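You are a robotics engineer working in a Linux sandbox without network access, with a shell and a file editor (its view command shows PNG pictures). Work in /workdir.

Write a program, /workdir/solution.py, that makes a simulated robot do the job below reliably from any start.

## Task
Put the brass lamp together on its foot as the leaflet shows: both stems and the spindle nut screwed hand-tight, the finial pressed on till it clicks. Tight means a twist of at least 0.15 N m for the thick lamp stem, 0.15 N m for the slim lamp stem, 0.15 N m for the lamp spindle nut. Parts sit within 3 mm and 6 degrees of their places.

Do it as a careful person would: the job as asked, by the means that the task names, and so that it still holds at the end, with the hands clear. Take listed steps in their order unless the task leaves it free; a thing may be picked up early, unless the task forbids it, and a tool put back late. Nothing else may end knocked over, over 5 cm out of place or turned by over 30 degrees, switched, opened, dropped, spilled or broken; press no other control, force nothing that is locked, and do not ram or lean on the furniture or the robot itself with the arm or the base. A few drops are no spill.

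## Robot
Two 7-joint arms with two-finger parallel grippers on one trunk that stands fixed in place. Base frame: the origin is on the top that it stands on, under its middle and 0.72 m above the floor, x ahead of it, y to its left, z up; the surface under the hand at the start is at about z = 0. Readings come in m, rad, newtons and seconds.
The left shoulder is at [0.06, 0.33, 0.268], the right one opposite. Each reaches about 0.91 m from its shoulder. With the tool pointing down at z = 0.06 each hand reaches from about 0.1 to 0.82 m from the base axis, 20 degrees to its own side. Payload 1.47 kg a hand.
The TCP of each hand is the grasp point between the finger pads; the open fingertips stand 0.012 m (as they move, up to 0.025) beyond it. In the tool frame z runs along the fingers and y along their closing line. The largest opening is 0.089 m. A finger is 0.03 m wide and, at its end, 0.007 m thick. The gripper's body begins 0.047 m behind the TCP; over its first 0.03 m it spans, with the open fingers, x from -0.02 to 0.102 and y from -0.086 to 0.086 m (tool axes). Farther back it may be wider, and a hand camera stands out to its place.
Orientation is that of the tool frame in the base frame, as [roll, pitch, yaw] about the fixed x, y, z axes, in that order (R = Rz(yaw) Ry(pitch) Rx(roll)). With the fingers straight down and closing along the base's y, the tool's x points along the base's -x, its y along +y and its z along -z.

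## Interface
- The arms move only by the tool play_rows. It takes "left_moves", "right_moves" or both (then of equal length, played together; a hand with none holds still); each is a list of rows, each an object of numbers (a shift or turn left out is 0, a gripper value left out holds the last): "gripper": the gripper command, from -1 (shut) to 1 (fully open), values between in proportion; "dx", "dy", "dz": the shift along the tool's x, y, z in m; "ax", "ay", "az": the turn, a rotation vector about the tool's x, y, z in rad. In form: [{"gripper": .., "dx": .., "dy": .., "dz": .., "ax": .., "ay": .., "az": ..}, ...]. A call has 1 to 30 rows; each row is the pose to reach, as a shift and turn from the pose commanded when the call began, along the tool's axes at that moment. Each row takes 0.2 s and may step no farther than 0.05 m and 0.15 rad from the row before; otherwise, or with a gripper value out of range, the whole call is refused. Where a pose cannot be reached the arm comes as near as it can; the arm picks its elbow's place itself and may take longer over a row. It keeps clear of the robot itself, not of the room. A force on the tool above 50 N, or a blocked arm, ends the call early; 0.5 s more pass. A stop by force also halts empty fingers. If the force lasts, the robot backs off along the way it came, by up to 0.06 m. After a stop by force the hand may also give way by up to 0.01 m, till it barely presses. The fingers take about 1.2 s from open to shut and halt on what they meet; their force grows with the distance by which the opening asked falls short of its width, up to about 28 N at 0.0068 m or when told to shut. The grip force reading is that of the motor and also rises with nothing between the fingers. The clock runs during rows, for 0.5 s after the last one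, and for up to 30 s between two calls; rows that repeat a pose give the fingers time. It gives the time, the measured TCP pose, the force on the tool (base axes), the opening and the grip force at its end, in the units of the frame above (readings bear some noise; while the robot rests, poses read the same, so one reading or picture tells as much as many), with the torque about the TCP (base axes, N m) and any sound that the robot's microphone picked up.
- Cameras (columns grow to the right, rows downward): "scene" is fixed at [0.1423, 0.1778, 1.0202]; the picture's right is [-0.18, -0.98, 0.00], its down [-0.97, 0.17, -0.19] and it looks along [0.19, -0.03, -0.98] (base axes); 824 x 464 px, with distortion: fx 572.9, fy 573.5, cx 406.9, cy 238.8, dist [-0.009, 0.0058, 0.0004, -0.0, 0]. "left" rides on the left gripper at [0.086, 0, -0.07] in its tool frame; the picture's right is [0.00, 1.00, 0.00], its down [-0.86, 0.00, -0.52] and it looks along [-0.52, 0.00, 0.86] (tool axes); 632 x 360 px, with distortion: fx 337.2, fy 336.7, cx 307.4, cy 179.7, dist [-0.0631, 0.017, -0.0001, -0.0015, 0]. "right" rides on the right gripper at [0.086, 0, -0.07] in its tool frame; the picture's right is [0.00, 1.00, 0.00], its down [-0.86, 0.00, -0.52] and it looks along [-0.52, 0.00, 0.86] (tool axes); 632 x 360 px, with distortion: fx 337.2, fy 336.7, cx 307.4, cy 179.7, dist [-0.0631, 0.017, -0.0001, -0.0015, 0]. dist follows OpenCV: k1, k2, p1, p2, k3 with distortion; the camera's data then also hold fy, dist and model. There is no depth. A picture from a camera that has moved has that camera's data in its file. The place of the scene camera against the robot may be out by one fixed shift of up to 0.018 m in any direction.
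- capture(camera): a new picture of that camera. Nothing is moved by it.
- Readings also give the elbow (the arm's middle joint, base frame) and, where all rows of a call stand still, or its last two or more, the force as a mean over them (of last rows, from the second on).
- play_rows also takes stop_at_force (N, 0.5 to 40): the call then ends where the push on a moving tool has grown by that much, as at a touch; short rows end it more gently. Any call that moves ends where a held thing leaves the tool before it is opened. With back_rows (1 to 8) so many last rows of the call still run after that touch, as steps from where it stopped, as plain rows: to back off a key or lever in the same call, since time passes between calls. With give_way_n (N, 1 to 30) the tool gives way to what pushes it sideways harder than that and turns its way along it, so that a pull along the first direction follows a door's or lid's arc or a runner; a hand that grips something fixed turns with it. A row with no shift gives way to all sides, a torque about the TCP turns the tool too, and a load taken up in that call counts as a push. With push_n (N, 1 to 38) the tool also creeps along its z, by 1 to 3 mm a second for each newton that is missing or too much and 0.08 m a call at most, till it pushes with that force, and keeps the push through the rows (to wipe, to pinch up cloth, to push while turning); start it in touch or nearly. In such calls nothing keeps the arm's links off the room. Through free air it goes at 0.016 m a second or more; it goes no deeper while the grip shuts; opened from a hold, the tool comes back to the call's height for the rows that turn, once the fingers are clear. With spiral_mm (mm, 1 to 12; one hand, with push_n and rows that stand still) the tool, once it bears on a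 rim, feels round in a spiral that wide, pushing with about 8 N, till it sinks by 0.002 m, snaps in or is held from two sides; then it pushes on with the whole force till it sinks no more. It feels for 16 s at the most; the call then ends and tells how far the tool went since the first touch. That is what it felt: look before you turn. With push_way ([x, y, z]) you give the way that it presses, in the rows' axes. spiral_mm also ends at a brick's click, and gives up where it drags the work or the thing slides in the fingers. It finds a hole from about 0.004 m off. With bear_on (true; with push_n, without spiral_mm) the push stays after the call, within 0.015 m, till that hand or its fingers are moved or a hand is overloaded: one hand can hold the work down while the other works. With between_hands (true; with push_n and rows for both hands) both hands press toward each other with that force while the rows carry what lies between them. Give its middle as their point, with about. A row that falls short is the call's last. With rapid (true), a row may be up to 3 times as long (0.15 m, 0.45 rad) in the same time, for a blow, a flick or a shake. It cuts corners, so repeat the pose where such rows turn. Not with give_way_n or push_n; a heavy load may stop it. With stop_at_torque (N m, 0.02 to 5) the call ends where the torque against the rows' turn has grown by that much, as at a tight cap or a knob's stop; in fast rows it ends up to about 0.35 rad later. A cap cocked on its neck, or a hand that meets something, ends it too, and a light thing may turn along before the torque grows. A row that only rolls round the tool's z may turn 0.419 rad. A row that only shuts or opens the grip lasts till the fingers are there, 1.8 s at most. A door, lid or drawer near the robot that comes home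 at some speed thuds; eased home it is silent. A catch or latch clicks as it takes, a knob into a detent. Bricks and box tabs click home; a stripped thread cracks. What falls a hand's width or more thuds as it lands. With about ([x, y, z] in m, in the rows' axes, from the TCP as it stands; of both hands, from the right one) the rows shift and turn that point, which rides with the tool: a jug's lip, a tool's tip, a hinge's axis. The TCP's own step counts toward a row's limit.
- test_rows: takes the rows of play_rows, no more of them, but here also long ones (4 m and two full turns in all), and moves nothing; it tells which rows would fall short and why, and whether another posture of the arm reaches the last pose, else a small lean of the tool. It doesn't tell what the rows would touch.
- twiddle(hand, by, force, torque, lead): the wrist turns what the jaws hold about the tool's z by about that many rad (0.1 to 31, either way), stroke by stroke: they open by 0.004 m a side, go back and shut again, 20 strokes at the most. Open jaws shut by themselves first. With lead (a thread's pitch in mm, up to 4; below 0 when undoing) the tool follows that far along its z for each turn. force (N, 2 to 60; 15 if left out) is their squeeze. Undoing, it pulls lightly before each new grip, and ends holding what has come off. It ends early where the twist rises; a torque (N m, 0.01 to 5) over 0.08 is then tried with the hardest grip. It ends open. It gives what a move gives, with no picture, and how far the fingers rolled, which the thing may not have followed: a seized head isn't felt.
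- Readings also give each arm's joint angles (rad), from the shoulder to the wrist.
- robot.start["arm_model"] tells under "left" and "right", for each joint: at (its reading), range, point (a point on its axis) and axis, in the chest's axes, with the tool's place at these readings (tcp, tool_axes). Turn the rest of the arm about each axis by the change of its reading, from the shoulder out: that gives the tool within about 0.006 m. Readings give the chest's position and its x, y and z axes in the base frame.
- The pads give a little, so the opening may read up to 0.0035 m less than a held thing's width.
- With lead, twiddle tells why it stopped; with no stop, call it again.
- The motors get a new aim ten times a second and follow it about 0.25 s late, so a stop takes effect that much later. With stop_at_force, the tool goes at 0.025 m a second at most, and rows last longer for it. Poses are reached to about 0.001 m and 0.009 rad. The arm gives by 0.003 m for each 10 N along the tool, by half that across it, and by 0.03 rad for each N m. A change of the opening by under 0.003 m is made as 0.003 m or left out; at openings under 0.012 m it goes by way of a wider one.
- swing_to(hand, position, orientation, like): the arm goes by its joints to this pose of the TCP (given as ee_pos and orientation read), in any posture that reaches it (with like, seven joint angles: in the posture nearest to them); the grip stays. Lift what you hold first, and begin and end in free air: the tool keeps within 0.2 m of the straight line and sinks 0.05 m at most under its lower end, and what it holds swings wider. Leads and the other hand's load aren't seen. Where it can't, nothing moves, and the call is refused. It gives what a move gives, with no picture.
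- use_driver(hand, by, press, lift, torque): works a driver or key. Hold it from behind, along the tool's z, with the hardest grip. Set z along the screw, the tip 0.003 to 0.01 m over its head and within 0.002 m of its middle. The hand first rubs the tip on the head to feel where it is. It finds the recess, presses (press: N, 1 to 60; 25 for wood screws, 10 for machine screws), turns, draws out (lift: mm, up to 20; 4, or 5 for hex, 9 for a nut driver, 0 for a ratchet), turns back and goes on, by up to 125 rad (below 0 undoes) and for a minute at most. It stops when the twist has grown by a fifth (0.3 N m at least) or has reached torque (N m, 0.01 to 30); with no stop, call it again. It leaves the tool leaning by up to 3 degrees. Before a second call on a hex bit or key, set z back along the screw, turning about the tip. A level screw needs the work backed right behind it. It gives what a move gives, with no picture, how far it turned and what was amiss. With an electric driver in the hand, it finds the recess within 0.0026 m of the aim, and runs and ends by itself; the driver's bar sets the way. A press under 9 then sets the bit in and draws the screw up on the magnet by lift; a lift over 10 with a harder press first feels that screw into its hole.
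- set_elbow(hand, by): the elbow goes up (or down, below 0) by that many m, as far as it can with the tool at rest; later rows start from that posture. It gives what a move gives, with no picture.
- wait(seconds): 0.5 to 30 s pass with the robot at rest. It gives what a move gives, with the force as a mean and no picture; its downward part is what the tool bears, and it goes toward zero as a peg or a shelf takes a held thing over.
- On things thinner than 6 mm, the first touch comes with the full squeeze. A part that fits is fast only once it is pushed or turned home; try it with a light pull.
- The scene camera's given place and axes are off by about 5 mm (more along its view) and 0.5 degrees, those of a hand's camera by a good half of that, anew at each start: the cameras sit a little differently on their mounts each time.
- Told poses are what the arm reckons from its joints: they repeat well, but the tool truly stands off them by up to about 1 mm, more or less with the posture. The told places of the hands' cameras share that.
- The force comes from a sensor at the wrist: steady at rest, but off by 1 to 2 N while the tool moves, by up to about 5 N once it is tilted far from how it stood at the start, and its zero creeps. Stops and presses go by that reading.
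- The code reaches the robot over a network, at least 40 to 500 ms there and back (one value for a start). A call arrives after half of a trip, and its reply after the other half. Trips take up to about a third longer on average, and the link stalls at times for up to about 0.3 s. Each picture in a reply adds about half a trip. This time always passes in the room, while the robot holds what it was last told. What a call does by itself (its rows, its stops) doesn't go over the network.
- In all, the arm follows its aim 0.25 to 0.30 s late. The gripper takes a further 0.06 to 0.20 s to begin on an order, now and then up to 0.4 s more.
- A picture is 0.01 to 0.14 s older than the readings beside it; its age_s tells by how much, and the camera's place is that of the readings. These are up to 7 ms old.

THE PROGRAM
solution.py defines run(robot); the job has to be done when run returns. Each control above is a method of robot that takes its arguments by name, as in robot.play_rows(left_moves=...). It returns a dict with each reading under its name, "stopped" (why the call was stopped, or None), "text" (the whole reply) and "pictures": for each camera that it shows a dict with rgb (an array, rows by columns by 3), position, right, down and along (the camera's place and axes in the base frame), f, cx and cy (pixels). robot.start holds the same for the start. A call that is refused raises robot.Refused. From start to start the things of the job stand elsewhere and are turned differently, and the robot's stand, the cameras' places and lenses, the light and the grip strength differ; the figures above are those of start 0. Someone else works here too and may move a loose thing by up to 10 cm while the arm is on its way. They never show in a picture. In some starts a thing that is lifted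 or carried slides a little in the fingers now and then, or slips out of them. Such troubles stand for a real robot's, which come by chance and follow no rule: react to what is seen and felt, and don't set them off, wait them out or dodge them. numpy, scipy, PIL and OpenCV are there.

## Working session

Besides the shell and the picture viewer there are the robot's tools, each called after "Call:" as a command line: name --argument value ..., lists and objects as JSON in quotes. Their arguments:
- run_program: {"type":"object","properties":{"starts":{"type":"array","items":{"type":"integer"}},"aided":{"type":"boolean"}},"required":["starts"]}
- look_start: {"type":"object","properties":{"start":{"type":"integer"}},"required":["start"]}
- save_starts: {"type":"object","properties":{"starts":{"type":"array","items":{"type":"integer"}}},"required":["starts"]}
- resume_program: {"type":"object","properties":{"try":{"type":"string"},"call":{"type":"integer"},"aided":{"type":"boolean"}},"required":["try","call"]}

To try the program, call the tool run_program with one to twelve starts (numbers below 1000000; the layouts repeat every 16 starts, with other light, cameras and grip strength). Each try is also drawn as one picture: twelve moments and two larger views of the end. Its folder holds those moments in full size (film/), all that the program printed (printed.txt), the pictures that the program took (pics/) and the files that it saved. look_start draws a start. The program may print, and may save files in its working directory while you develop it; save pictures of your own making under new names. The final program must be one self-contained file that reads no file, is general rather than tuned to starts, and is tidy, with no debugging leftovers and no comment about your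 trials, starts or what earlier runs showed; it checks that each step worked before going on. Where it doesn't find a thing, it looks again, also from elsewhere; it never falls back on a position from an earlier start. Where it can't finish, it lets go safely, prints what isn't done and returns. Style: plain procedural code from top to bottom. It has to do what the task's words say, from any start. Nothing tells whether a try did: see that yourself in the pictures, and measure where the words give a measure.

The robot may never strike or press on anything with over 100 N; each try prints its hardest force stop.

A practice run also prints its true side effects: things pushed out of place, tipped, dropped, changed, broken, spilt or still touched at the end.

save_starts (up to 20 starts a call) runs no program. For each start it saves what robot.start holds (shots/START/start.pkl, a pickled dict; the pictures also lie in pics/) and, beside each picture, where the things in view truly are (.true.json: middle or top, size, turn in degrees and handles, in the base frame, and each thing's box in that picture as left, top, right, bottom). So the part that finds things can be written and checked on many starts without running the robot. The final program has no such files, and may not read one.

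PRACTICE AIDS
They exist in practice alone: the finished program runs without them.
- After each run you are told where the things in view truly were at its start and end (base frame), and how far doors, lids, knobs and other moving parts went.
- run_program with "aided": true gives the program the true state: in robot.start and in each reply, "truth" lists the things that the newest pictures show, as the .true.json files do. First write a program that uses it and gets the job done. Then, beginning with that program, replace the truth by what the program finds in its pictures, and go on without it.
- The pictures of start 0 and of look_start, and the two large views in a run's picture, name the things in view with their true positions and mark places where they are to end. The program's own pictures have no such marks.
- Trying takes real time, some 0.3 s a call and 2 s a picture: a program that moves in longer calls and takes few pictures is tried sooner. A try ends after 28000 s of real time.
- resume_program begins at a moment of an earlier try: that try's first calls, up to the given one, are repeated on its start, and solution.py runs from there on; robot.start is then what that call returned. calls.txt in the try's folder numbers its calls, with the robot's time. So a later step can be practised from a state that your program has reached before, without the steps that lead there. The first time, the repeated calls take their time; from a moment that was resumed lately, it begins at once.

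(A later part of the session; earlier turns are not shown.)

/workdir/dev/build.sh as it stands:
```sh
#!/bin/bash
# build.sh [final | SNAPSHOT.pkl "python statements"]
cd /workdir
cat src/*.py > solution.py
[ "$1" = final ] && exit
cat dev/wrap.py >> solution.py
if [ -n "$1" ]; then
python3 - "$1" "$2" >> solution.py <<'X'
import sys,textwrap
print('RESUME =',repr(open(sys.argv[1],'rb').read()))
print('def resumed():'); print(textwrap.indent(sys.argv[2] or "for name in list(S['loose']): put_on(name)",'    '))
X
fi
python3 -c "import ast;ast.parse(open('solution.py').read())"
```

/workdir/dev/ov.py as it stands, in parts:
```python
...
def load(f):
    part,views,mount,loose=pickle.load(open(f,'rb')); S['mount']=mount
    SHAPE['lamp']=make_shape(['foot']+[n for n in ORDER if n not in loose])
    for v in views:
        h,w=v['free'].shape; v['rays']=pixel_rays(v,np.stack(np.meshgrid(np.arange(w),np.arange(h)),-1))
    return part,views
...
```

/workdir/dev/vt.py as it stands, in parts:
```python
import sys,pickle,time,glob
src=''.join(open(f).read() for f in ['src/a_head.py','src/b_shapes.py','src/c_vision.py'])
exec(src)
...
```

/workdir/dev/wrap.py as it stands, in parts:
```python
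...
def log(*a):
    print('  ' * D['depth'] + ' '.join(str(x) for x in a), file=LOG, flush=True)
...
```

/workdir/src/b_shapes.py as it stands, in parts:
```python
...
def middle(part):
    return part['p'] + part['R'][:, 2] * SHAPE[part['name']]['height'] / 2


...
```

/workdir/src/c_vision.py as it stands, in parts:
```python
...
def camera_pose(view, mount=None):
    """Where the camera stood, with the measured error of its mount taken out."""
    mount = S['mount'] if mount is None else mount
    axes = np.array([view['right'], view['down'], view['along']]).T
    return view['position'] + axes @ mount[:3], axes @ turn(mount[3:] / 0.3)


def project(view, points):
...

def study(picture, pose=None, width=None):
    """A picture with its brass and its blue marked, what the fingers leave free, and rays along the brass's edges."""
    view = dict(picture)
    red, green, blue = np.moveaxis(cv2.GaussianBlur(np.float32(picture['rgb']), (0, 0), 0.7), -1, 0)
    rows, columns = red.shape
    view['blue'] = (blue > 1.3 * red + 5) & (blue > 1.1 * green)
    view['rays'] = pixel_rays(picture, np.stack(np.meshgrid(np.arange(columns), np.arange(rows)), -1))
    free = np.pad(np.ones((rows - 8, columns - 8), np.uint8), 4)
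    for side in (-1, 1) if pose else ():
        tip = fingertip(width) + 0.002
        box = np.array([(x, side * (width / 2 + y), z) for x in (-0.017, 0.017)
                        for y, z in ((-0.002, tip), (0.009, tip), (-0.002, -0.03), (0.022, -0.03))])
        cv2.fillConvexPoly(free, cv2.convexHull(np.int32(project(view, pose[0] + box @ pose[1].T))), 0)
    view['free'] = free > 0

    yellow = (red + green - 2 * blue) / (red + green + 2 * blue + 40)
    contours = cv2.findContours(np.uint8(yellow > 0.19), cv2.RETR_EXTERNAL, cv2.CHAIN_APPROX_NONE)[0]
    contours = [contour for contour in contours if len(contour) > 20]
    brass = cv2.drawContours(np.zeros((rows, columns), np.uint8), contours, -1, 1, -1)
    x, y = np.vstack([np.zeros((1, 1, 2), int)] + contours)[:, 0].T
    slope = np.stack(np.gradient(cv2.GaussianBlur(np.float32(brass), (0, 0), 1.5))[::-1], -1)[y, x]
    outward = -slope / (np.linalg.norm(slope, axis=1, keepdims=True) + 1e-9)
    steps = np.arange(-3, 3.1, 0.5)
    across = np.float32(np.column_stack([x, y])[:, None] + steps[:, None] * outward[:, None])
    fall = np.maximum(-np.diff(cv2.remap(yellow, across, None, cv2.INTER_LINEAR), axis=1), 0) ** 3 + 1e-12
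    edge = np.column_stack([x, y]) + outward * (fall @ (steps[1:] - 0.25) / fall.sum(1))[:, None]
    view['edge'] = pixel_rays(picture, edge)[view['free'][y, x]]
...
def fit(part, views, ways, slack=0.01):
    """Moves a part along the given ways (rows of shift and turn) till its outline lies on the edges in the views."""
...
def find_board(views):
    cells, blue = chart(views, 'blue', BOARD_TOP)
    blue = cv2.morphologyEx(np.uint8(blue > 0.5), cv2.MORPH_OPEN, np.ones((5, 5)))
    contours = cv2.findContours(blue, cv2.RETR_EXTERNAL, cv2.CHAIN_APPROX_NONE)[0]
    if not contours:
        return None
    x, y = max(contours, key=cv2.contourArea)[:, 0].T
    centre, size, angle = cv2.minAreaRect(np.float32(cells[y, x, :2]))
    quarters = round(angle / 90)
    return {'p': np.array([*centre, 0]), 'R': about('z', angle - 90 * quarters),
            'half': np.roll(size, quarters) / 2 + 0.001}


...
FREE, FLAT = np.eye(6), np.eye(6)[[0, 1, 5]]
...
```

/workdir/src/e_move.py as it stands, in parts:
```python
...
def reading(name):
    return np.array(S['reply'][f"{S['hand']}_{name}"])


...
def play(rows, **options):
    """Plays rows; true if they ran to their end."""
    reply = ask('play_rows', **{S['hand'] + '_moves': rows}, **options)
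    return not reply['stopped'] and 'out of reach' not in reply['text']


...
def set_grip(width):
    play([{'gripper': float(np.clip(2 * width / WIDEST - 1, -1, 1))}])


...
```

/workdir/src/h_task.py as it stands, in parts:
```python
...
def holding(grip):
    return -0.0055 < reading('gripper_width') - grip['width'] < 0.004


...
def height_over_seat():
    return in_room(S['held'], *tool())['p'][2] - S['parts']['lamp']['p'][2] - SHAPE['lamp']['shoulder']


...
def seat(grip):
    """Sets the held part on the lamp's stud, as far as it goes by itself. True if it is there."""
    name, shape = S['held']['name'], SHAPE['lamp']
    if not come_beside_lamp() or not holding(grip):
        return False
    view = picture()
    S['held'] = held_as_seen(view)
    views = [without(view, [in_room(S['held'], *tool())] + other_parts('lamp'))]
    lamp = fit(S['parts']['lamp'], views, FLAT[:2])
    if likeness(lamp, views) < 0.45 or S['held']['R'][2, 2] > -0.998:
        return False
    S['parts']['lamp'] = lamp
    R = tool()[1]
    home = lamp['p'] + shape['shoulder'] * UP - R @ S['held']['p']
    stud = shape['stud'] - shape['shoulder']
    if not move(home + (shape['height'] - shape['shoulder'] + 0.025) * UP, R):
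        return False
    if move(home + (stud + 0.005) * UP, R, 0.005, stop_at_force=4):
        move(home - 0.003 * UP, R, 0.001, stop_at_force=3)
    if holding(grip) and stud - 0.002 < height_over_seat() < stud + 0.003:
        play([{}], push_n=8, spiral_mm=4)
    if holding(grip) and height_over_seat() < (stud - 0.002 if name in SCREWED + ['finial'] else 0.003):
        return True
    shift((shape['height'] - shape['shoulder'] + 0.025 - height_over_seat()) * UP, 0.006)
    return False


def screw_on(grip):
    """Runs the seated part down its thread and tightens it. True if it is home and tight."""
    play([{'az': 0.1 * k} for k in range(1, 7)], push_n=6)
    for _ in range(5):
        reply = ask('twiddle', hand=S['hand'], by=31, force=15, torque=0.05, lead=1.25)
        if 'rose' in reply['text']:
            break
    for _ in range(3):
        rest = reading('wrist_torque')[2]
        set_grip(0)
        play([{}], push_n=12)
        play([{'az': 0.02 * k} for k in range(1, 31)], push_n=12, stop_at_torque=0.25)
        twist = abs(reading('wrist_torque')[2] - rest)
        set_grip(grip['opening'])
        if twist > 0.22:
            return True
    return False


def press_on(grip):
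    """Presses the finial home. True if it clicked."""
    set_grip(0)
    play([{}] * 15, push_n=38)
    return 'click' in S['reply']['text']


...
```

View /workdir/pics/ov.png

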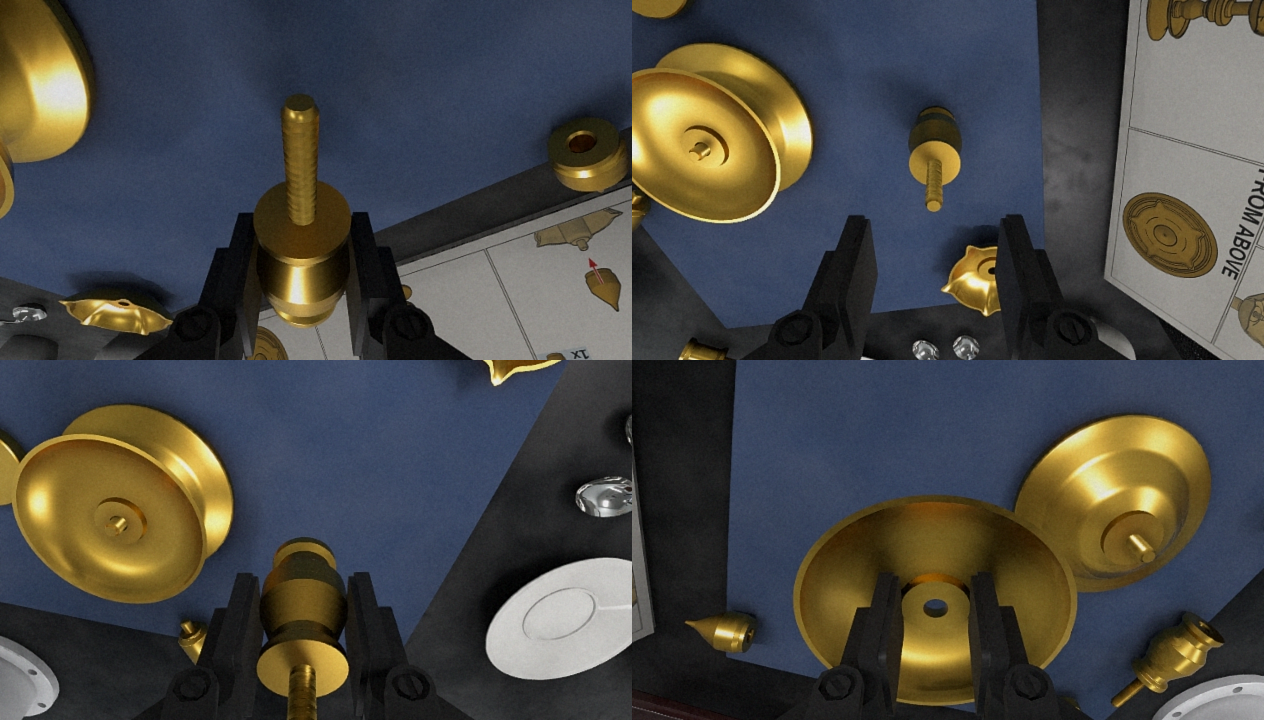

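```bash
cd /workdir; cat > /tmp/y.py <<'E'
import cv2,pickle,numpy as np,glob
def Y(rgb,k=40):
    r,g,b=np.moveaxis(cv2.GaussianBlur(np.float32(rgb),(0,0),0.7),-1,0); return (r+g-2*b)/(r+g+2*b+k)
out=[]
for c in (164,173,152):
    rgb=pickle.load(open(f'runs/017_start10/P{c:03d}.pkl','rb'))[0]['rgb']; y=Y(rgb)
    vis=np.zeros_like(rgb); vis[y>0.04]=(80,0,0); vis[y>0.08]=(0,90,0); vis[y>0.13]=(0,0,200); vis[y>0.19]=(255,255,255); vis[y<-0.08]=(60,60,60)
    sl=np.s_[80:260,210:400] if c==164 else np.s_[160:340,210:400]
    out.append(np.vstack([cv2.resize(np.uint8(255*(rgb[sl][...,::-1]/255)**0.6),None,fx=2.2,fy=2.2),cv2.resize(vis[sl],None,fx=2.2,fy=2.2,interpolation=0)]))
    if c==164: print(rgb[104:145:3,304]); print(np.round(y[104:145:3,304],2))
cv2.imwrite('pics/ov.png',np.hstack(out))
for f in sorted(glob.glob('runs/014_*/shots.pkl')):
    o=pickle.load(open(f,'rb')); res=[]
    for cam,p,r,t in o[:5]:
        y=Y(p['rgb']); s=p['rgb'].astype(float).sum(-1); n=(y>-0.1)&(y<0.19)
        res.append(np.percentile(y[n&(s<200)],[50,90]).round(2).tolist()+np.percentile(y[n&(s>300)],[50,90]).round(2).tolist())
    print(f,np.round(np.median(res,0),2))
E
python3 /tmp/y.py
```

```text
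[[ 32  36  49]
 [ 36  31  14]
 [ 56  43  11]
 [ 31  32  19]
 [ 29  32  28]
 [ 42  38  21]
 [ 61  50  18]
 [ 57  46  16]
 [ 59  48  18]
 [ 53  42  15]
 [ 52  43  15]
 [ 50  41  23]
 [ 65  51  13]
 [185 143  57]]
[-0.14  0.27  0.44  0.19  0.05  0.23  0.38  0.39  0.37  0.38  0.39  0.27
  0.41  0.43]
runs/014_start0/shots.pkl [-0.03  0.04  0.    0.  ]
runs/014_start1/shots.pkl [-0.02  0.05  0.01  0.01]
runs/014_start10/shots.pkl [-0.01  0.06  0.02  0.02]
runs/014_start12/shots.pkl [0.   0.06 0.02 0.03]
runs/014_start14/shots.pkl [0.03 0.08 0.05 0.05]
runs/014_start5/shots.pkl [0.   0.05 0.02 0.02]
runs/014_start7/shots.pkl [-0.01  0.05  0.02  0.03]
runs/014_start8/shots.pkl [0.03 0.08 0.05 0.05]
```

View /workdir/pics/ov.png

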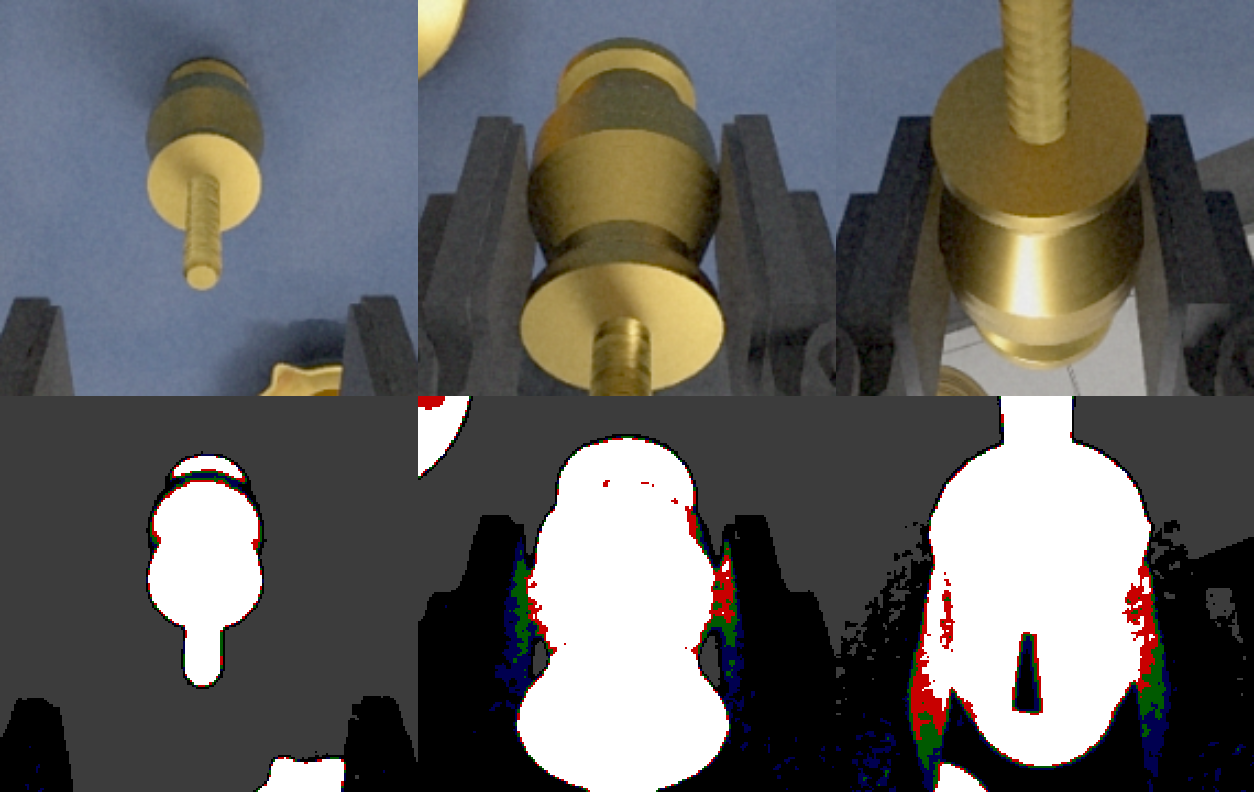

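```bash
cd /workdir; python3 - <<'E'
s=open('src/c_vision.py').read()
s=s.replace("""    contours = cv2.findContours(np.uint8(yellow > 0.19), cv2.RETR_EXTERNAL, cv2.CHAIN_APPROX_NONE)[0]
""","""    # Where brass mirrors the board it looks grey, so a narrow grey strip between brass and blue counts as brass.
    disc = cv2.getStructuringElement(cv2.MORPH_ELLIPSE, (11, 11))
    between = cv2.morphologyEx(np.uint8((yellow > 0.19) | view['blue']), cv2.MORPH_CLOSE, disc)
    between &= cv2.dilate(np.uint8(yellow > 0.19), disc) & cv2.dilate(np.uint8(view['blue']), disc)
    brass = (yellow > 0.19) | (between > 0) & (yellow > -0.04)
    contours = cv2.findContours(np.uint8(brass), cv2.RETR_EXTERNAL, cv2.CHAIN_APPROX_NONE)[0]
""")
open('src/c_vision.py','w').write(s)
s=open('src/h_task.py').read()
s=s.replace("""    if holding(grip) and stud - 0.002 < height_over_seat() < stud + 0.003:
""","""    if holding(grip) and 0.0015 < height_over_seat() < stud + 0.003:
""")
a=s.index("    for _ in range(3):\n        rest ="); b=s.index("def press_on")
s=s[:a]+'''    set_grip(0)
    rest = reading('wrist_torque')[2]
    for _ in range(25):
        play([{'az': 0.03}], push_n=8)
        if reading('wrist_torque')[2] - rest > 0.27:
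            return True
    return False


'''+s[b:]
open('src/h_task.py','w').write(s)
E
ls runs/017_start10/S*; dev/build.sh runs/017_start10/S121_put_on.pkl
```

```text
runs/017_start10/S025_survey.pkl
runs/017_start10/S058_put_on.pkl
runs/017_start10/S058_take.pkl
runs/017_start10/S068_seat.pkl
runs/017_start10/S075_set_down.pkl
runs/017_start10/S080_take.pkl
runs/017_start10/S090_seat.pkl
runs/017_start10/S097_set_down.pkl
runs/017_start10/S102_take.pkl
runs/017_start10/S112_seat.pkl
runs/017_start10/S121_put_on.pkl
runs/017_start10/S121_take.pkl
runs/017_start10/S134_set_down.pkl
runs/017_start10/S140_take.pkl
runs/017_start10/S152_set_down.pkl
runs/017_start10/S159_take.pkl
runs/017_start10/S170_seat.pkl
runs/017_start10/S177_screw_on.pkl
```

Call:
resume_program --try "017_start10" --call 121 --aided true

```text
start 10: the program ran to its end; ended at 1229 s after 507 calls; force stops 0; side effects: none; picture: runs/018_start10/film.png
truly, at the start (base frame, m): lamp drip dish middle [0.419, 0.312, 0.016], turned 73.0 degrees; round lamp bead middle [0.233, 0.353, 0.019], turned -164.0 degrees; flat lamp collar middle [0.299, 0.273, 0.014], turned -96.0 degrees; spouted oil bowl middle [0.463, 0.002, 0.018], turned -15.0 degrees; thick lamp stem middle [0.203, 0.269, 0.025], turned 85.0 degrees; slim lamp stem middle [0.132, -0.08, 0.013], turned 49.0 degrees; lamp spindle nut middle [0.192, 0.129, 0.022], turned 39.0 degrees; pointed lamp finial middle [0.51, 0.336, 0.023], turned 4.0 degrees; mug middle [0.383, 0.525, 0.124], turned -128.0 degrees; mug middle [0.314, 0.532, 0.124], turned -114.0 degrees; tea cup middle [0.473, 0.531, 0.116], turned -97.0 degrees; sugar bowl lid middle [0.55, -0.125, 0.076], turned -90.0 degrees; tea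 cup middle [0.547, 0.523, 0.116], turned -92.0 degrees; sugar bowl middle [0.55, -0.125, 0.033], turned -90.0 degrees; lamp leaflet middle [0.665, 0.175, 0.133], turned -90.0 degrees; serving tray middle [0.45, 0.6, 0.1], turned -90.0 degrees
truly, at the end (base frame, m): lamp drip dish middle [0.302, 0.176, 0.05], turned 74.0 degrees; spouted oil bowl middle [0.297, 0.176, 0.187], turned -84.0 degrees; thick lamp stem middle [0.302, 0.176, 0.097], turned 148.0 degrees; slim lamp stem middle [0.302, 0.176, 0.164], turned 38.0 degrees; lamp spindle nut middle [0.405, 0.288, 0.029], turned -132.0 degrees; blue polishing board middle [0.341, 0.175, 0.005], turned -90.0 degrees; lamp foot middle [0.302, 0.176, 0.034], turned -90.0 degrees; mug middle [0.383, 0.525, 0.124], turned -128.0 degrees; tea cup middle [0.473, 0.531, 0.116], turned -97.0 degrees; mug middle [0.314, 0.532, 0.124], turned -114.0 degrees; lamp leaflet middle [0.665, 0.175, 0.133], turned -90.0 degrees; tea cup middle [0.547, 0.523, 0.116], turned -92.0 degrees; serving tray middle [0.45, 0.6, 0.1], turned -90.0 degrees; low stool middle [0.472, 0.605, 0.04], turned -97.0 degrees; milk jug middle [0.48, -0.25, 0.05], turned 60.0 degrees; saucer middle [0.275, -0.32, 0.009], turned -90.0 degrees
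Traceback (most recent call last):
  File "solution.py", line 1107, in run
    resumed()
    ~~~~~~~^^
  File "solution.py", line 1116, in resumed
    for name in list(S['loose']): put_on(name)
                                  ~~~~~~^^^^^^
  File "solution.py", line 1072, in outer
    try: r = inner(*a, **k)
             ~~~~~^^^^^^^^^
  File "solution.py", line 985, in put_on
    grip = take(name, shunned)
  File "solution.py", line 1072, in outer
    try: r = inner(*a, **k)
             ~~~~~^^^^^^^^^
  File "solution.py", line 862, in take
    part = look_for(name)
  File "solution.py", line 688, in look_for
    raise RuntimeError(f'the {name} was not found')
RuntimeError: the nut was not found

loose ['nut', 'finial'] calls 507 pics 99 t 1228 cpu 70
```

```bash
cd /workdir; cat > dev/lg.sh <<'E'
#!/bin/bash
# lg.sh RUN [from-regex] [to-regex] : compact log
sed -n "/${2:-.}/,/${3:-NEVERMATCH}/p" /workdir/runs/$1/log.txt | grep -v -E "capture [0-9]+$|swing_to.*\]$" | sed -E 's/stop_at_force=/sf/; s/^ +//; s/ Tz -?0\.0[0-9]?//' | cut -c1-${W:-190}
E
chmod +x dev/lg.sh; dev/lg.sh 018_start10 '> seat' '> put_on nut' | grep -v -E "^[0-9]+ t[0-9]+ (1xgripper|[0-9]+xd.* sf(8|5|15) |4xdz-50)" | head -130
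```

```text
> seat
like held_as_seen 0.81 thick stem mid [326.9 78.1 131.4] az -49 tilt 0.2 truth [325.0 78.0 131.0] tilt 0
< held_as_seen base [0.0 0.0 51.4] axis [ 0. -0. -1.] -> base [0.6 -0.0 51.4] axis [ 0.002 -0.    -1.   ]
like seat 0.81 lamp mid [301.0 175.4 33.5] az 0 tilt 0.0 truth [302.0 176.0 34.0] tilt 0
54 t295 7xdy-1e+02,dz0.76 [300.7 175.4 133.9] F 0.3 0.0 -3.4 w32.9/25.6
55 t296 4xdy0.35,dz19 sf4 [300.6 174.7 114.4] F 0.5 -0.3 -3.2 w32.9/25.5
56 t299 17xdy-0.31,dz17 sf3 [301.2 175.0 108.0] F 1.2 0.3 -2.6 w32.9/25.6 STOP 9: force
57 t304 1x push_n=8 spiral_mm=4 [301.5 174.7 105.6] F -0.7 -1.9 -2.8 w32.9/25.1 the left tool went since the first touch: [-0.0007, -0.0008, 0.0] STOP 1: it sank and bears again, or is held 
< seat True
> screw_on
58 t306 6xaz0.6 push_n=6 [301.8 174.6 105.5] F -4.3 -4.3 1.9 w32.9/24.5
59 t367 twiddle by=31 force=15 torque=0.05 lead=1.25 [301.4 175.5 101.7] F 0.5 0.0 -0.2 w49.2/0.1 fingers rolled: 16.232 strokes: 6
60 t419 twiddle by=31 force=15 torque=0.05 lead=1.25 [301.6 175.0 99.7] F 0.4 0.0 -0.1 w49.2/0.2 fingers rolled: 7.662 strokes: 5 stopped: the twist at the wrist rose to the torque asked for
62 t421 1xaz0.03 push_n=8 [301.6 175.0 99.7] F -2.8 1.4 7.5 Tz 0.17 w32.9/25.3
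63 t422 1xaz0.03 push_n=8 [301.7 175.0 99.7] F -3.8 1.8 8.0 Tz 0.25 w32.9/26.6
64 t423 1xaz0.03 push_n=8 [301.7 175.0 99.7] F -3.5 1.6 7.8 Tz 0.3 w32.9/26.0
< screw_on True
66 t427 8xdz-1.2e+02 [299.9 175.4 212.3] F 0.2 0.2 0.0 w46.1/0.0
< put_on None
> put_on bead
> take bead
< plan_grip stand merit 5.0 w 38 lean 16 roll 0 pitch 16 of bead mid [232.3 354.2 19.0] az 0 tilt 0.0
like take 0.74 bead mid [232.9 351.4 19.0] az 0 tilt 0.0 truth [232.0 353.0 19.0] tilt 0
73 t440 6xdx1,dz5.8 sf3 [232.5 351.3 39.0] F 0.1 -0.1 0.2 w52.1/0.1
< take stand merit 5.0 w 38 lean 16 roll 0
like held_as_seen 0.50 bead mid [232.3 351.6 57.5] az 140 tilt 2.2 truth [231.0 352.0 59.0] tilt 0
< held_as_seen base [8.3 0.0 28.9] axis [-0.275  0.005 -0.961] -> base [8.8 -0.0 29.7] axis [-0.312  0.005 -0.95 ]
> set_down stand
80 t452 7xdx9.8,dy-0.56,dz30 sf4 [417.1 250.3 47.9] F 0.1 0.0 -1.5 w40.1/25.8
81 t455 20xdx6.3,dz19 sf3 [417.4 250.3 39.1] F -0.1 0.2 0.5 w40.1/25.5 STOP 12: force
< set_down None
> take bead
< plan_grip lamp merit 5.8 w 38 lean 0 roll 0 pitch 0 of bead mid [416.4 250.2 19.0] az 0 tilt 0.0
like take 0.72 bead mid [416.3 250.3 19.0] az 0 tilt 0.0 truth [415.0 250.0 19.0] tilt 0
90 t467 6xdx0.52,dz5.8 sf3 [416.6 250.1 36.1] F 0.3 -0.1 0.2 w51.6/0.0
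< take lamp merit 5.8 w 38 lean 0 roll 0
> seat
like held_as_seen 0.72 bead mid [344.5 266.1 179.4] az 159 tilt 1.8 truth [343.0 267.0 180.0] tilt 0
< held_as_seen base [-0.3 0.0 27.2] axis [ 0.004 -0.004 -1.   ] -> base [0.7 0.0 28.0] axis [-0.026 -0.004 -1.   ]
like seat 0.85 lamp mid [300.8 174.9 77.0] az 0 tilt 0.0 truth [301.0 175.0 34.0] tilt 0
97 t478 7xdx-1.9,dy1e+02,dz-1.2 [299.3 175.0 198.9] F 0.4 0.1 -1.5 w39.1/26.0
98 t480 5xdx0.48,dz21 sf4 [299.8 174.7 177.8] F 0.5 0.2 -1.6 w39.1/25.1
99 t482 30xdz46 sf3 [300.5 174.8 171.8] F 2.2 0.5 -0.8 w39.1/25.5 STOP 7: force
100 t486 1x push_n=8 spiral_mm=4 [302.9 174.3 133.0] F -0.2 0.3 0.7 w39.1/25.2 the left tool went since the first touch: [0.0017, -0.0008, -0.0371] STOP 1: it sank and bears again, or is hel
< seat True
102 t489 4xdz-59 [303.8 174.1 191.6] F 0.4 0.2 -0.5 w51.6/0.0
< put_on None
> put_on collar
> take collar
< plan_grip lamp merit 5.7 w 50 lean 0 roll 0 pitch 0 of collar mid [298.5 273.6 14.0] az 0 tilt 0.0
like take 0.71 collar mid [298.0 273.5 14.0] az 0 tilt 0.0 truth [298.0 273.0 14.0] tilt 0
110 t502 7xdz6.9 sf3 [298.2 273.5 33.4] F 0.6 0.3 -0.1 w63.6/0.1
< take lamp merit 5.7 w 50 lean 0 roll 0
> seat
like held_as_seen 0.88 collar mid [300.8 75.7 174.3] az 180 tilt 1.3 truth [300.0 76.0 175.0] tilt 0
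< held_as_seen base [-0.3 0.0 24.7] axis [ 0.002  0.002 -1.   ] -> base [0.2 -0.0 25.2] axis [-0.021  0.002 -1.   ]
like seat 0.78 lamp mid [300.3 174.9 77.0] az 0 tilt 0.0 truth [301.0 175.0 34.0] tilt 0
118 t515 7xdx-0.91,dy-99,dz-0.84 [300.2 174.4 196.0] F 0.1 0.1 -1.9 w52.1/25.4
119 t517 5xdy-0.52,dz21 sf4 [300.3 174.6 174.6] F 0.4 -0.3 -1.8 w52.1/25.5
120 t520 27xdy-0.33,dz26 sf3 [301.0 174.7 168.1] F 0.7 0.1 -1.5 w52.1/25.5 STOP 10: force
121 t528 1x push_n=8 spiral_mm=4 [301.4 176.6 150.9] F 0.8 -3.7 -1.7 w52.1/25.9 the left tool went since the first touch: [0.0003, 0.0021, 0.0] STOP 1: it sank and bears again, or is held fr
< seat True
123 t530 3xdz-39 [301.0 178.0 189.6] F 0.3 0.0 -0.2 w63.6/0.1
< put_on None
> put_on slim stem
> take slim stem
< plan_grip stand merit 5.0 w 25 lean 19 roll -1 pitch 72 of slim stem mid [129.6 -80.5 14.7] az -41 tilt 91.2
like take 0.79 slim stem mid [133.7 -83.1 14.7] az -41 tilt 91.2 truth [132.0 -80.0 13.0] tilt 91
130 t541 6xdz5.9 sf3 [138.9 -89.7 30.3] F 0.0 0.3 -0.1 w38.4/0.0
< take stand merit 5.0 w 25 lean 19 roll -1
like held_as_seen 0.71 slim stem mid [134.5 -85.3 53.5] az -41 tilt 89.1 truth [130.0 -81.0 53.0] tilt 91
< held_as_seen base [-29.7 -0.0 26.3] axis [ 0.95   0.005 -0.312] -> base [-26.5 -0.0 27.8] axis [ 0.938  0.005 -0.346]
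> set_down stand
138 t555 7xdx-29,dz11 sf4 [432.6 135.3 52.1] F -0.3 -0.7 -1.8 w25.2/25.8
139 t557 21xdx-19,dz7.1 sf3 [432.6 135.2 50.0] F -0.3 -0.8 -0.5 w25.2/25.7 STOP 5: force
< set_down None
> take slim stem
< plan_grip lamp merit 5.8 w 25 lean 0 roll 0 pitch 0 of slim stem mid [441.1 149.8 37.5] az 0 tilt 0.0
like take 0.88 slim stem mid [438.4 152.7 37.5] az 0 tilt 0.0 truth [439.0 151.0 38.0] tilt 0
149 t572 6xdz5.9 sf3 [438.1 152.9 35.4] F 0.4 0.2 -0.3 w39.1/0.0
< take lamp merit 5.8 w 25 lean 0 roll 0
> seat
like held_as_seen 0.56 slim stem mid [308.8 74.7 198.4] az 176 tilt 0.4 truth [307.0 75.0 199.0] tilt 0
< held_as_seen base [-0.1 0.0 26.7] axis [ 0.002  0.001 -1.   ] -> base [-0.0 -0.0 27.0] axis [-0.003  0.001 -1.   ]
like seat 0.78 lamp mid [300.1 175.1 77.0] az 0 tilt 0.0 truth [301.0 175.0 34.0] tilt 0
156 t583 7xdy-1e+02 [299.9 176.0 196.8] F 0.5 -0.1 -1.6 w25.9/25.4
157 t584 4xdy0.86,dz20 sf4 [300.7 174.8 177.3] F 0.4 0.2 -1.3 w25.9/25.3
158 t587 18xdx-0.68,dy-0.4,dz17 sf3 [301.1 174.7 171.1] F 0.7 0.0 -0.6 w25.9/25.5 STOP 10: force
159 t592 1x push_n=8 spiral_mm=4 [302.6 175.5 167.6] F 0.0 -0.7 -0.3 w25.9/25.2 the left tool went since the first touch: [0.0009, 0.0009, -0.0029] STOP 1: it sank and bears again, or is hel
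< seat True
> screw_on
160 t594 6xaz0.6 push_n=6 [302.5 175.0 167.4] F -1.0 -1.7 3.5 w25.9/25.5
161 t653 twiddle by=31 force=15 torque=0.05 lead=1.25 [302.5 175.7 164.4] F 0.6 0.2 -0.1 w39.1/0.0 fingers rolled: 16.232 strokes: 6
162 t703 twiddle by=31 force=15 torque=0.05 lead=1.25 [302.0 176.4 164.2] F 0.4 0.2 0.0 w39.1/0.0 fingers rolled: 8.116 strokes: 5 stopped: the twist at the wrist rose to the torque asked fo
164 t705 1xaz0.03 push_n=8 [302.4 176.3 165.3] F -3.4 3.4 9.4 w24.7/25.5
165 t706 1xaz0.03 push_n=8 [302.5 176.3 165.3] F -3.9 3.0 9.5 w24.7/25.4
166 t707 1xaz0.03 push_n=8 [302.5 176.2 165.3] F -2.1 2.8 7.4 Tz 0.11 w24.7/25.2
167 t708 1xaz0.03 push_n=8 [302.6 176.2 165.3] F -2.9 3.8 9.0 Tz 0.14 w24.7/26.1
168 t709 1xaz0.03 push_n=8 [302.6 176.2 165.3] F -2.3 2.5 6.9 Tz 0.18 w24.7/25.4
169 t710 1xaz0.03 push_n=8 [302.7 176.1 165.3] F -3.5 2.7 9.0 Tz 0.21 w24.7/26.0
170 t711 1xaz0.03 push_n=8 [302.7 176.1 165.3] F -2.7 2.2 7.0 Tz 0.25 w24.7/25.5
171 t712 1xaz0.03 push_n=8 [302.8 176.1 165.3] F -2.9 2.1 7.1 Tz 0.29 w24.7/25.1
< screw_on True
173 t715 6xdz-77 [301.8 176.6 239.4] F 0.6 0.2 -0.1 w38.9/0.3
< put_on None
> put_on bowl
> take bowl
< plan_grip lamp merit 5.6 w 80 lean 0 roll 0 pitch 0 of bowl mid [462.5 6.2 18.0] az 0 tilt 0.0
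like take 0.92 bowl mid [463.1 7.2 18.0] az 0 tilt 0.0 truth [462.0 2.0 18.0] tilt 0
180 t729 6xdx0.69,dz5.7 sf3 [465.4 15.7 29.3] F 0.6 0.4 0.0 w88.8/0.1
< take lamp merit 5.6 w 80 lean 0 roll 0
> seat
like held_as_seen 0.73 bowl mid [310.4 75.7 226.9] az -149 tilt 0.3 truth [305.0 75.0 227.0] tilt 0
< held_as_seen base [-9.0 -0.0 20.9] axis [ 0.003  0.004 -1.   ] -> base [-9.8 0.0 21.4] axis [-0.     0.004 -1.   ]
like seat 0.77 lamp mid [301.1 175.2 101.2] az 0 tilt 0.0 truth [302.0 176.0 34.0] tilt 0
187 t740 7xdx1.6,dy-1e+02,dz-0.58 [311.1 176.2 240.0] F 0.9 0.3 -1.3 w79.7/25.3
188 t742 5xdx-0.46,dz20 sf4 [310.3 176.5 219.3] F 0.3 -0.1 -1.2 w79.7/26.1
189 t744 23xdz22 sf3 [311.2 175.9 213.1] F 2.2 0.4 -0.4 w79.7/26.6 STOP 9: force
190 t747 1x push_n=8 spiral_mm=4 [312.1 177.2 198.7] F 0.2 0.1 0.7 w79.7/25.5 the left tool went since the first touch: [0.0007, 0.0013, -0.0142] STOP 1: it sank and bears again, or is held 
< seat True
192 t750 3xdz-38 [312.3 177.3 236.1] F 1.1 -0.1 0.1 w88.3/0.1
< put_on None
> put_on nut
```

```bash
cd /workdir; dev/lg.sh 018_start10 '> put_on nut' | grep -v -E "^[0-9]+ t[0-9]+ (1xgripper|[0-9]+xd.* sf(8|5|15) |4xdz-50)" | head -70
```

```text
> put_on nut
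> take nut
< plan_grip lay merit 4.1 w 24 lean 1 roll 1 pitch 90 of nut mid [191.5 129.4 18.1] az 32 tilt 89.5
like take 0.94 nut mid [190.0 131.3 18.1] az 33 tilt 89.5 truth [191.0 132.0 22.0] tilt 90
200 t765 6xdz5.8 sf3 [186.5 128.9 35.8] F 0.7 0.1 0.1 w37.7/0.1
< take lay merit 4.1 w 24 lean 1 roll 1
like held_as_seen 0.82 nut mid [189.5 131.2 58.5] az 33 tilt 89.5 truth [190.0 132.0 61.0] tilt 90
< held_as_seen base [16.0 -0.0 17.7] axis [-1.     0.001  0.003] -> base [16.7 -0.0 17.7] axis [-1.     0.001  0.003]
> set_down lay
208 t779 7xdx-0.43,dy-0.59,dz32 sf4 [412.8 49.0 47.6] F 0.4 0.2 -1.0 w24.7/25.0
209 t782 21xdz21 sf3 [413.2 49.0 35.8] F 0.2 0.5 0.7 w24.7/25.3 STOP 13: force
< set_down None
> take nut
< plan_grip stand merit 4.1 w 24 lean 18 roll 0 pitch 72 of nut mid [416.3 50.2 18.0] az 20 tilt 89.9
like take 0.94 nut mid [414.3 50.0 18.0] az 21 tilt 89.9 truth [417.0 51.0 22.0] tilt 90
218 t798 7xdx0.58,dy-0.61,dz6.1 sf3 [418.3 52.0 38.5] F 0.3 0.6 0.4 w37.9/0.1
< take stand merit 4.1 w 24 lean 18 roll 0
like held_as_seen 0.90 nut mid [414.2 50.6 58.0] az 21 tilt 90.3 truth [417.0 52.0 61.0] tilt 90
< held_as_seen base [-17.0 0.0 27.0] axis [ 0.951 -0.001 -0.308] -> base [-17.3 0.0 26.9] axis [ 0.953 -0.001 -0.302]
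> set_down stand
226 t813 7xdx-30,dz8.6 sf4 [425.2 86.5 42.7] F 0.3 -0.7 -1.3 Tz 0.11 w24.7/25.1
227 t815 22xdx-20,dz6.3 sf3 [424.5 86.4 36.7] F 0.5 -0.8 -1.2 Tz 0.14 w24.7/25.2 STOP 8: force
< set_down None
> take nut
< plan_grip lamp merit 5.7 w 24 lean 0 roll 0 pitch 0 of nut mid [440.1 99.5 29.0] az 0 tilt 0.0
like take 0.36 nut mid [438.3 99.1 29.0] az 0 tilt 0.0 truth [438.0 97.0 29.0] tilt 0
< take None
> take nut
> survey
like survey 0.73 lamp mid [301.1 175.6 102.8] az 0 tilt 0.0 truth [302.0 176.0 34.0] tilt 0
like survey 0.18 finial mid [510.5 335.4 21.1] az 1 tilt 85.4 truth [510.0 340.0 22.0] tilt 90
< survey 
lamp mid [301.1 175.6 102.8] az 0 tilt 0.0 truth [302.0 176.0 34.0] tilt 0
finial mid [509.7 340.4 20.0] az 4 tilt 90.5 truth [510.0 340.0 22.0] tilt 90
nut mid [436.9 96.4 25.2] az 99 tilt 13.1 truth [438.0 97.0 29.0] tilt 0
< plan_grip stand merit 5.1 w 24 lean 3 roll 0 pitch 16 of nut mid [436.9 96.4 25.2] az 99 tilt 13.1
like take 0.51 nut mid [437.2 96.0 25.2] az 100 tilt 13.1 truth [438.0 97.0 29.0] tilt 0
267 t877 6xdz5.7 sf3 [436.4 99.3 35.8] F 0.8 0.0 0.2 w37.9/0.1
< take stand merit 5.1 w 24 lean 3 roll 0
like held_as_seen 0.37 nut mid [436.6 98.7 65.8] az 100 tilt 11.8 truth [437.0 97.0 69.0] tilt 0
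< held_as_seen base [-9.5 0.0 29.4] axis [ 0.277  0.    -0.961] -> base [-9.5 0.0 29.4] axis [ 0.277  0.    -0.961]
> set_down stand
274 t888 7xdx-8.3,dz32 sf4 [440.9 152.2 46.7] F 0.9 0.3 -0.8 w24.0/25.5
275 t891 19xdx-5.3,dz18 sf3 [441.2 151.9 38.3] F 0.7 0.4 0.5 w24.0/25.9 STOP 12: force
< set_down None
> take nut
< plan_grip lamp merit 5.8 w 24 lean 0 roll 0 pitch 0 of nut mid [441.4 151.0 29.0] az 0 tilt 0.0
like take 0.22 nut mid [438.8 158.0 29.0] az 0 tilt 0.0 truth [440.0 156.0 29.0] tilt 0
< take None
> take nut
> survey
like survey 0.76 lamp mid [301.0 175.5 102.8] az 0 tilt 0.0 truth [302.0 176.0 34.0] tilt 0
like survey 0.81 finial mid [509.7 340.4 20.0] az 4 tilt 90.5 truth [510.0 340.0 22.0] tilt 90
< survey 
lamp mid [301.0 175.5 102.8] az 0 tilt 0.0 truth [302.0 176.0 34.0] tilt 0
finial mid [509.7 340.4 20.0] az 4 tilt 90.5 truth [510.0 340.0 22.0] tilt 90
> survey
like survey 0.84 lamp mid [300.5 175.6 102.7] az 0 tilt 0.0 truth [302.0 176.0 34.0] tilt 0
like survey 0.75 finial mid [509.7 340.4 20.0] az 4 tilt 90.5 truth [510.0 340.0 22.0] tilt 90
< survey 
lamp mid [300.5 175.6 102.7] az 0 tilt 0.0 truth [302.0 176.0 34.0] tilt 0
finial mid [509.7 340.4 20.0] az 4 tilt 90.5 truth [510.0 340.0 22.0] tilt 90
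nut mid [440.5 154.5 26.7] az 107 tilt 29.1 truth [440.0 156.0 29.0] tilt 0
< plan_grip stand merit 5.1 w 24 lean 3 roll 1 pitch 32 of nut mid [440.5 154.5 26.7] az 107 tilt 29.1
like take 0.38 nut mid [440.1 154.3 26.7] az 108 tilt 29.1 truth [440.0 156.0 29.0] tilt 0
< take None
> take nut
> survey
like survey 0.74 lamp mid [300.9 175.5 102.7] az 0 tilt 0.0 truth [302.0 176.0 34.0] tilt 0
like survey 0.80 finial mid [509.7 340.4 20.0] az 4 tilt 90.5 truth [510.0 340.0 22.0] tilt 90
```

```bash
cd /workdir; ls runs/018_start10/L* | tr '\n' ' '; python3 dev/ov.py 018_start10 197 215 233 264 281 155 
```

```text
runs/018_start10/L006_take.pkl runs/018_start10/L014_held_as_seen.pkl runs/018_start10/L024_take.pkl runs/018_start10/L032_held_as_seen.pkl runs/018_start10/L044_take.pkl runs/018_start10/L053_held_as_seen.pkl runs/018_start10/L053_seat.pkl runs/018_start10/L070_take.pkl runs/018_start10/L078_held_as_seen.pkl runs/018_start10/L087_take.pkl runs/018_start10/L096_held_as_seen.pkl runs/018_start10/L096_seat.pkl runs/018_start10/L107_take.pkl runs/018_start10/L117_held_as_seen.pkl runs/018_start10/L117_seat.pkl runs/018_start10/L127_take.pkl runs/018_start10/L135_held_as_seen.pkl runs/018_start10/L146_take.pkl runs/018_start10/L155_held_as_seen.pkl runs/018_start10/L155_seat.pkl runs/018_start10/L177_take.pkl runs/018_start10/L186_held_as_seen.pkl runs/018_start10/L186_seat.pkl runs/018_start10/L197_take.pkl runs/018_start10/L205_held_as_seen.pkl runs/018_start10/L215_take.pkl runs/018_start10/L223_held_as_seen.pkl runs/018_start10/L234_take.pkl runs/018_start10/L264_take.pkl runs/018_start10/L272_held_as_seen.pkl runs/018_start10/L281_take.pkl runs/018_start10/L325_take.pkl runs/018_start10/L369_take.pkl runs/018_start10/L413_take.pkl runs/018_start10/L421_held_as_seen.pkl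 runs/018_start10/L430_take.pkl 
```

```bash
cd /workdir; python3 dev/ov.py 018_start10 197 223 234 281 155 87
```

```text
(no output)
```

View /workdir/pics/ov.png

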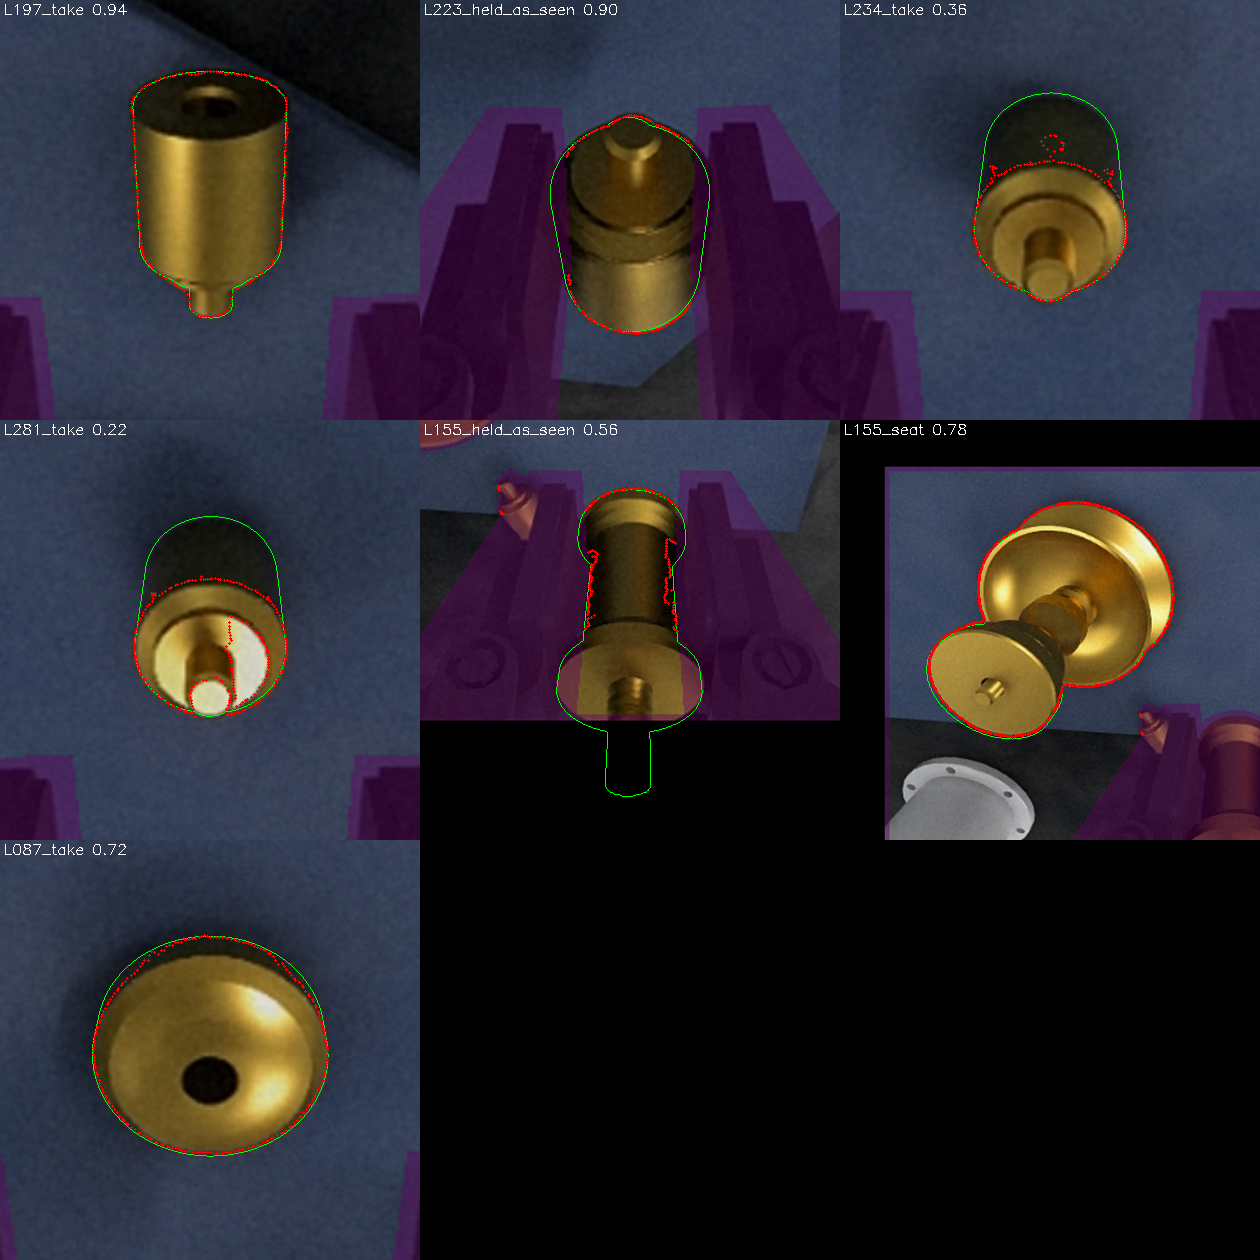

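```bash
cd /workdir; python3 - <<'E'
s=open('src/c_vision.py').read()
a=s.index("    # Where brass mirrors the board"); b=s.index("    brass = cv2.drawContours")
s=s[:a]+'''    # Brass that mirrors the board looks grey, so against the board all that isn't blue and joins brass counts as brass.
    patches = [patch for patch in outlines_of(cv2.erode(np.uint8(view['blue']), np.ones((7, 7)))) if len(patch) > 200]
    board = np.zeros((rows, columns), np.uint8)
    if patches:
        cv2.fillConvexPoly(board, cv2.convexHull(np.vstack(patches)), 1)
    labels = cv2.connectedComponents(np.uint8(yellow > np.where(board, -0.05, 0.19)))[1]
    contours = outlines_of(np.bincount(labels.ravel(), yellow.ravel() > 0.19)[labels] > 20)
'''+s[b:]
s=s.replace("    contours = cv2.findContours(blue, cv2.RETR_EXTERNAL, cv2.CHAIN_APPROX_NONE)[0]\n","    contours = outlines_of(blue)\n")
s=s.replace("def study(","""def outlines_of(mask):
    return list(cv2.findContours(np.uint8(mask), cv2.RETR_EXTERNAL, cv2.CHAIN_APPROX_NONE)[0])


def study(""")
open('src/c_vision.py','w').write(s)
s=open('dev/ov.py').read()
s=s.replace("    for v in views:\n        h,w","""    import os
    if os.environ.get('RE'):
        p,r,t=pickle.load(open(f.rsplit('/',1)[0]+'/P'+f.rsplit('/',1)[1][1:4]+'.pkl','rb'))
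        v=study(p,(np.array(r['left_ee_pos']),Rotation.from_euler('xyz',r['left_orientation']).as_matrix()),r['left_gripper_width'])
        fr=views[0]['free']; x,y=np.int32(project(v,camera_pose(v)[0]+v['edge']@camera_pose(v)[1].T).round()).T
        v['edge']=v['edge'][fr[y.clip(0,359),x.clip(0,631)]]; v['free']=fr; views=[v]; old=part; part=fit(part,views,FLAT); print(f,np.round((part['p']-old['p'])*1e3,1),np.round(middle(part)*1e3,1))
    for v in views:
        h,w""")
open('dev/ov.py','w').write(s)
E
RE=1 python3 dev/ov.py 018_start10 44 107 234 281 155 87 146 177
```

```text
runs/018_start10/L044_take.pkl [0.  0.1 0. ] [438.8 148.6  57. ]
runs/018_start10/L107_take.pkl [-0. -0.  0.] [298.  273.4  14. ]
runs/018_start10/L234_take.pkl [-0.4 -0.8  0. ] [437.9  98.3  29. ]
runs/018_start10/L281_take.pkl [ 0.3 -0.7  0. ] [439.1 157.3  29. ]
runs/018_start10/L155_held_as_seen.pkl [ 0.  -0.1  0. ] [308.8  74.5 198.4]
runs/018_start10/L155_seat.pkl [ 0. -0.  0.] [300.1 175.1  77. ]
runs/018_start10/L087_take.pkl [-0. -0.  0.] [416.3 250.3  19. ]
runs/018_start10/L146_take.pkl [-0. -0.  0.] [438.4 152.7  37.5]
runs/018_start10/L177_take.pkl [-0. -0.  0.] [463.1   7.1  18. ]
```

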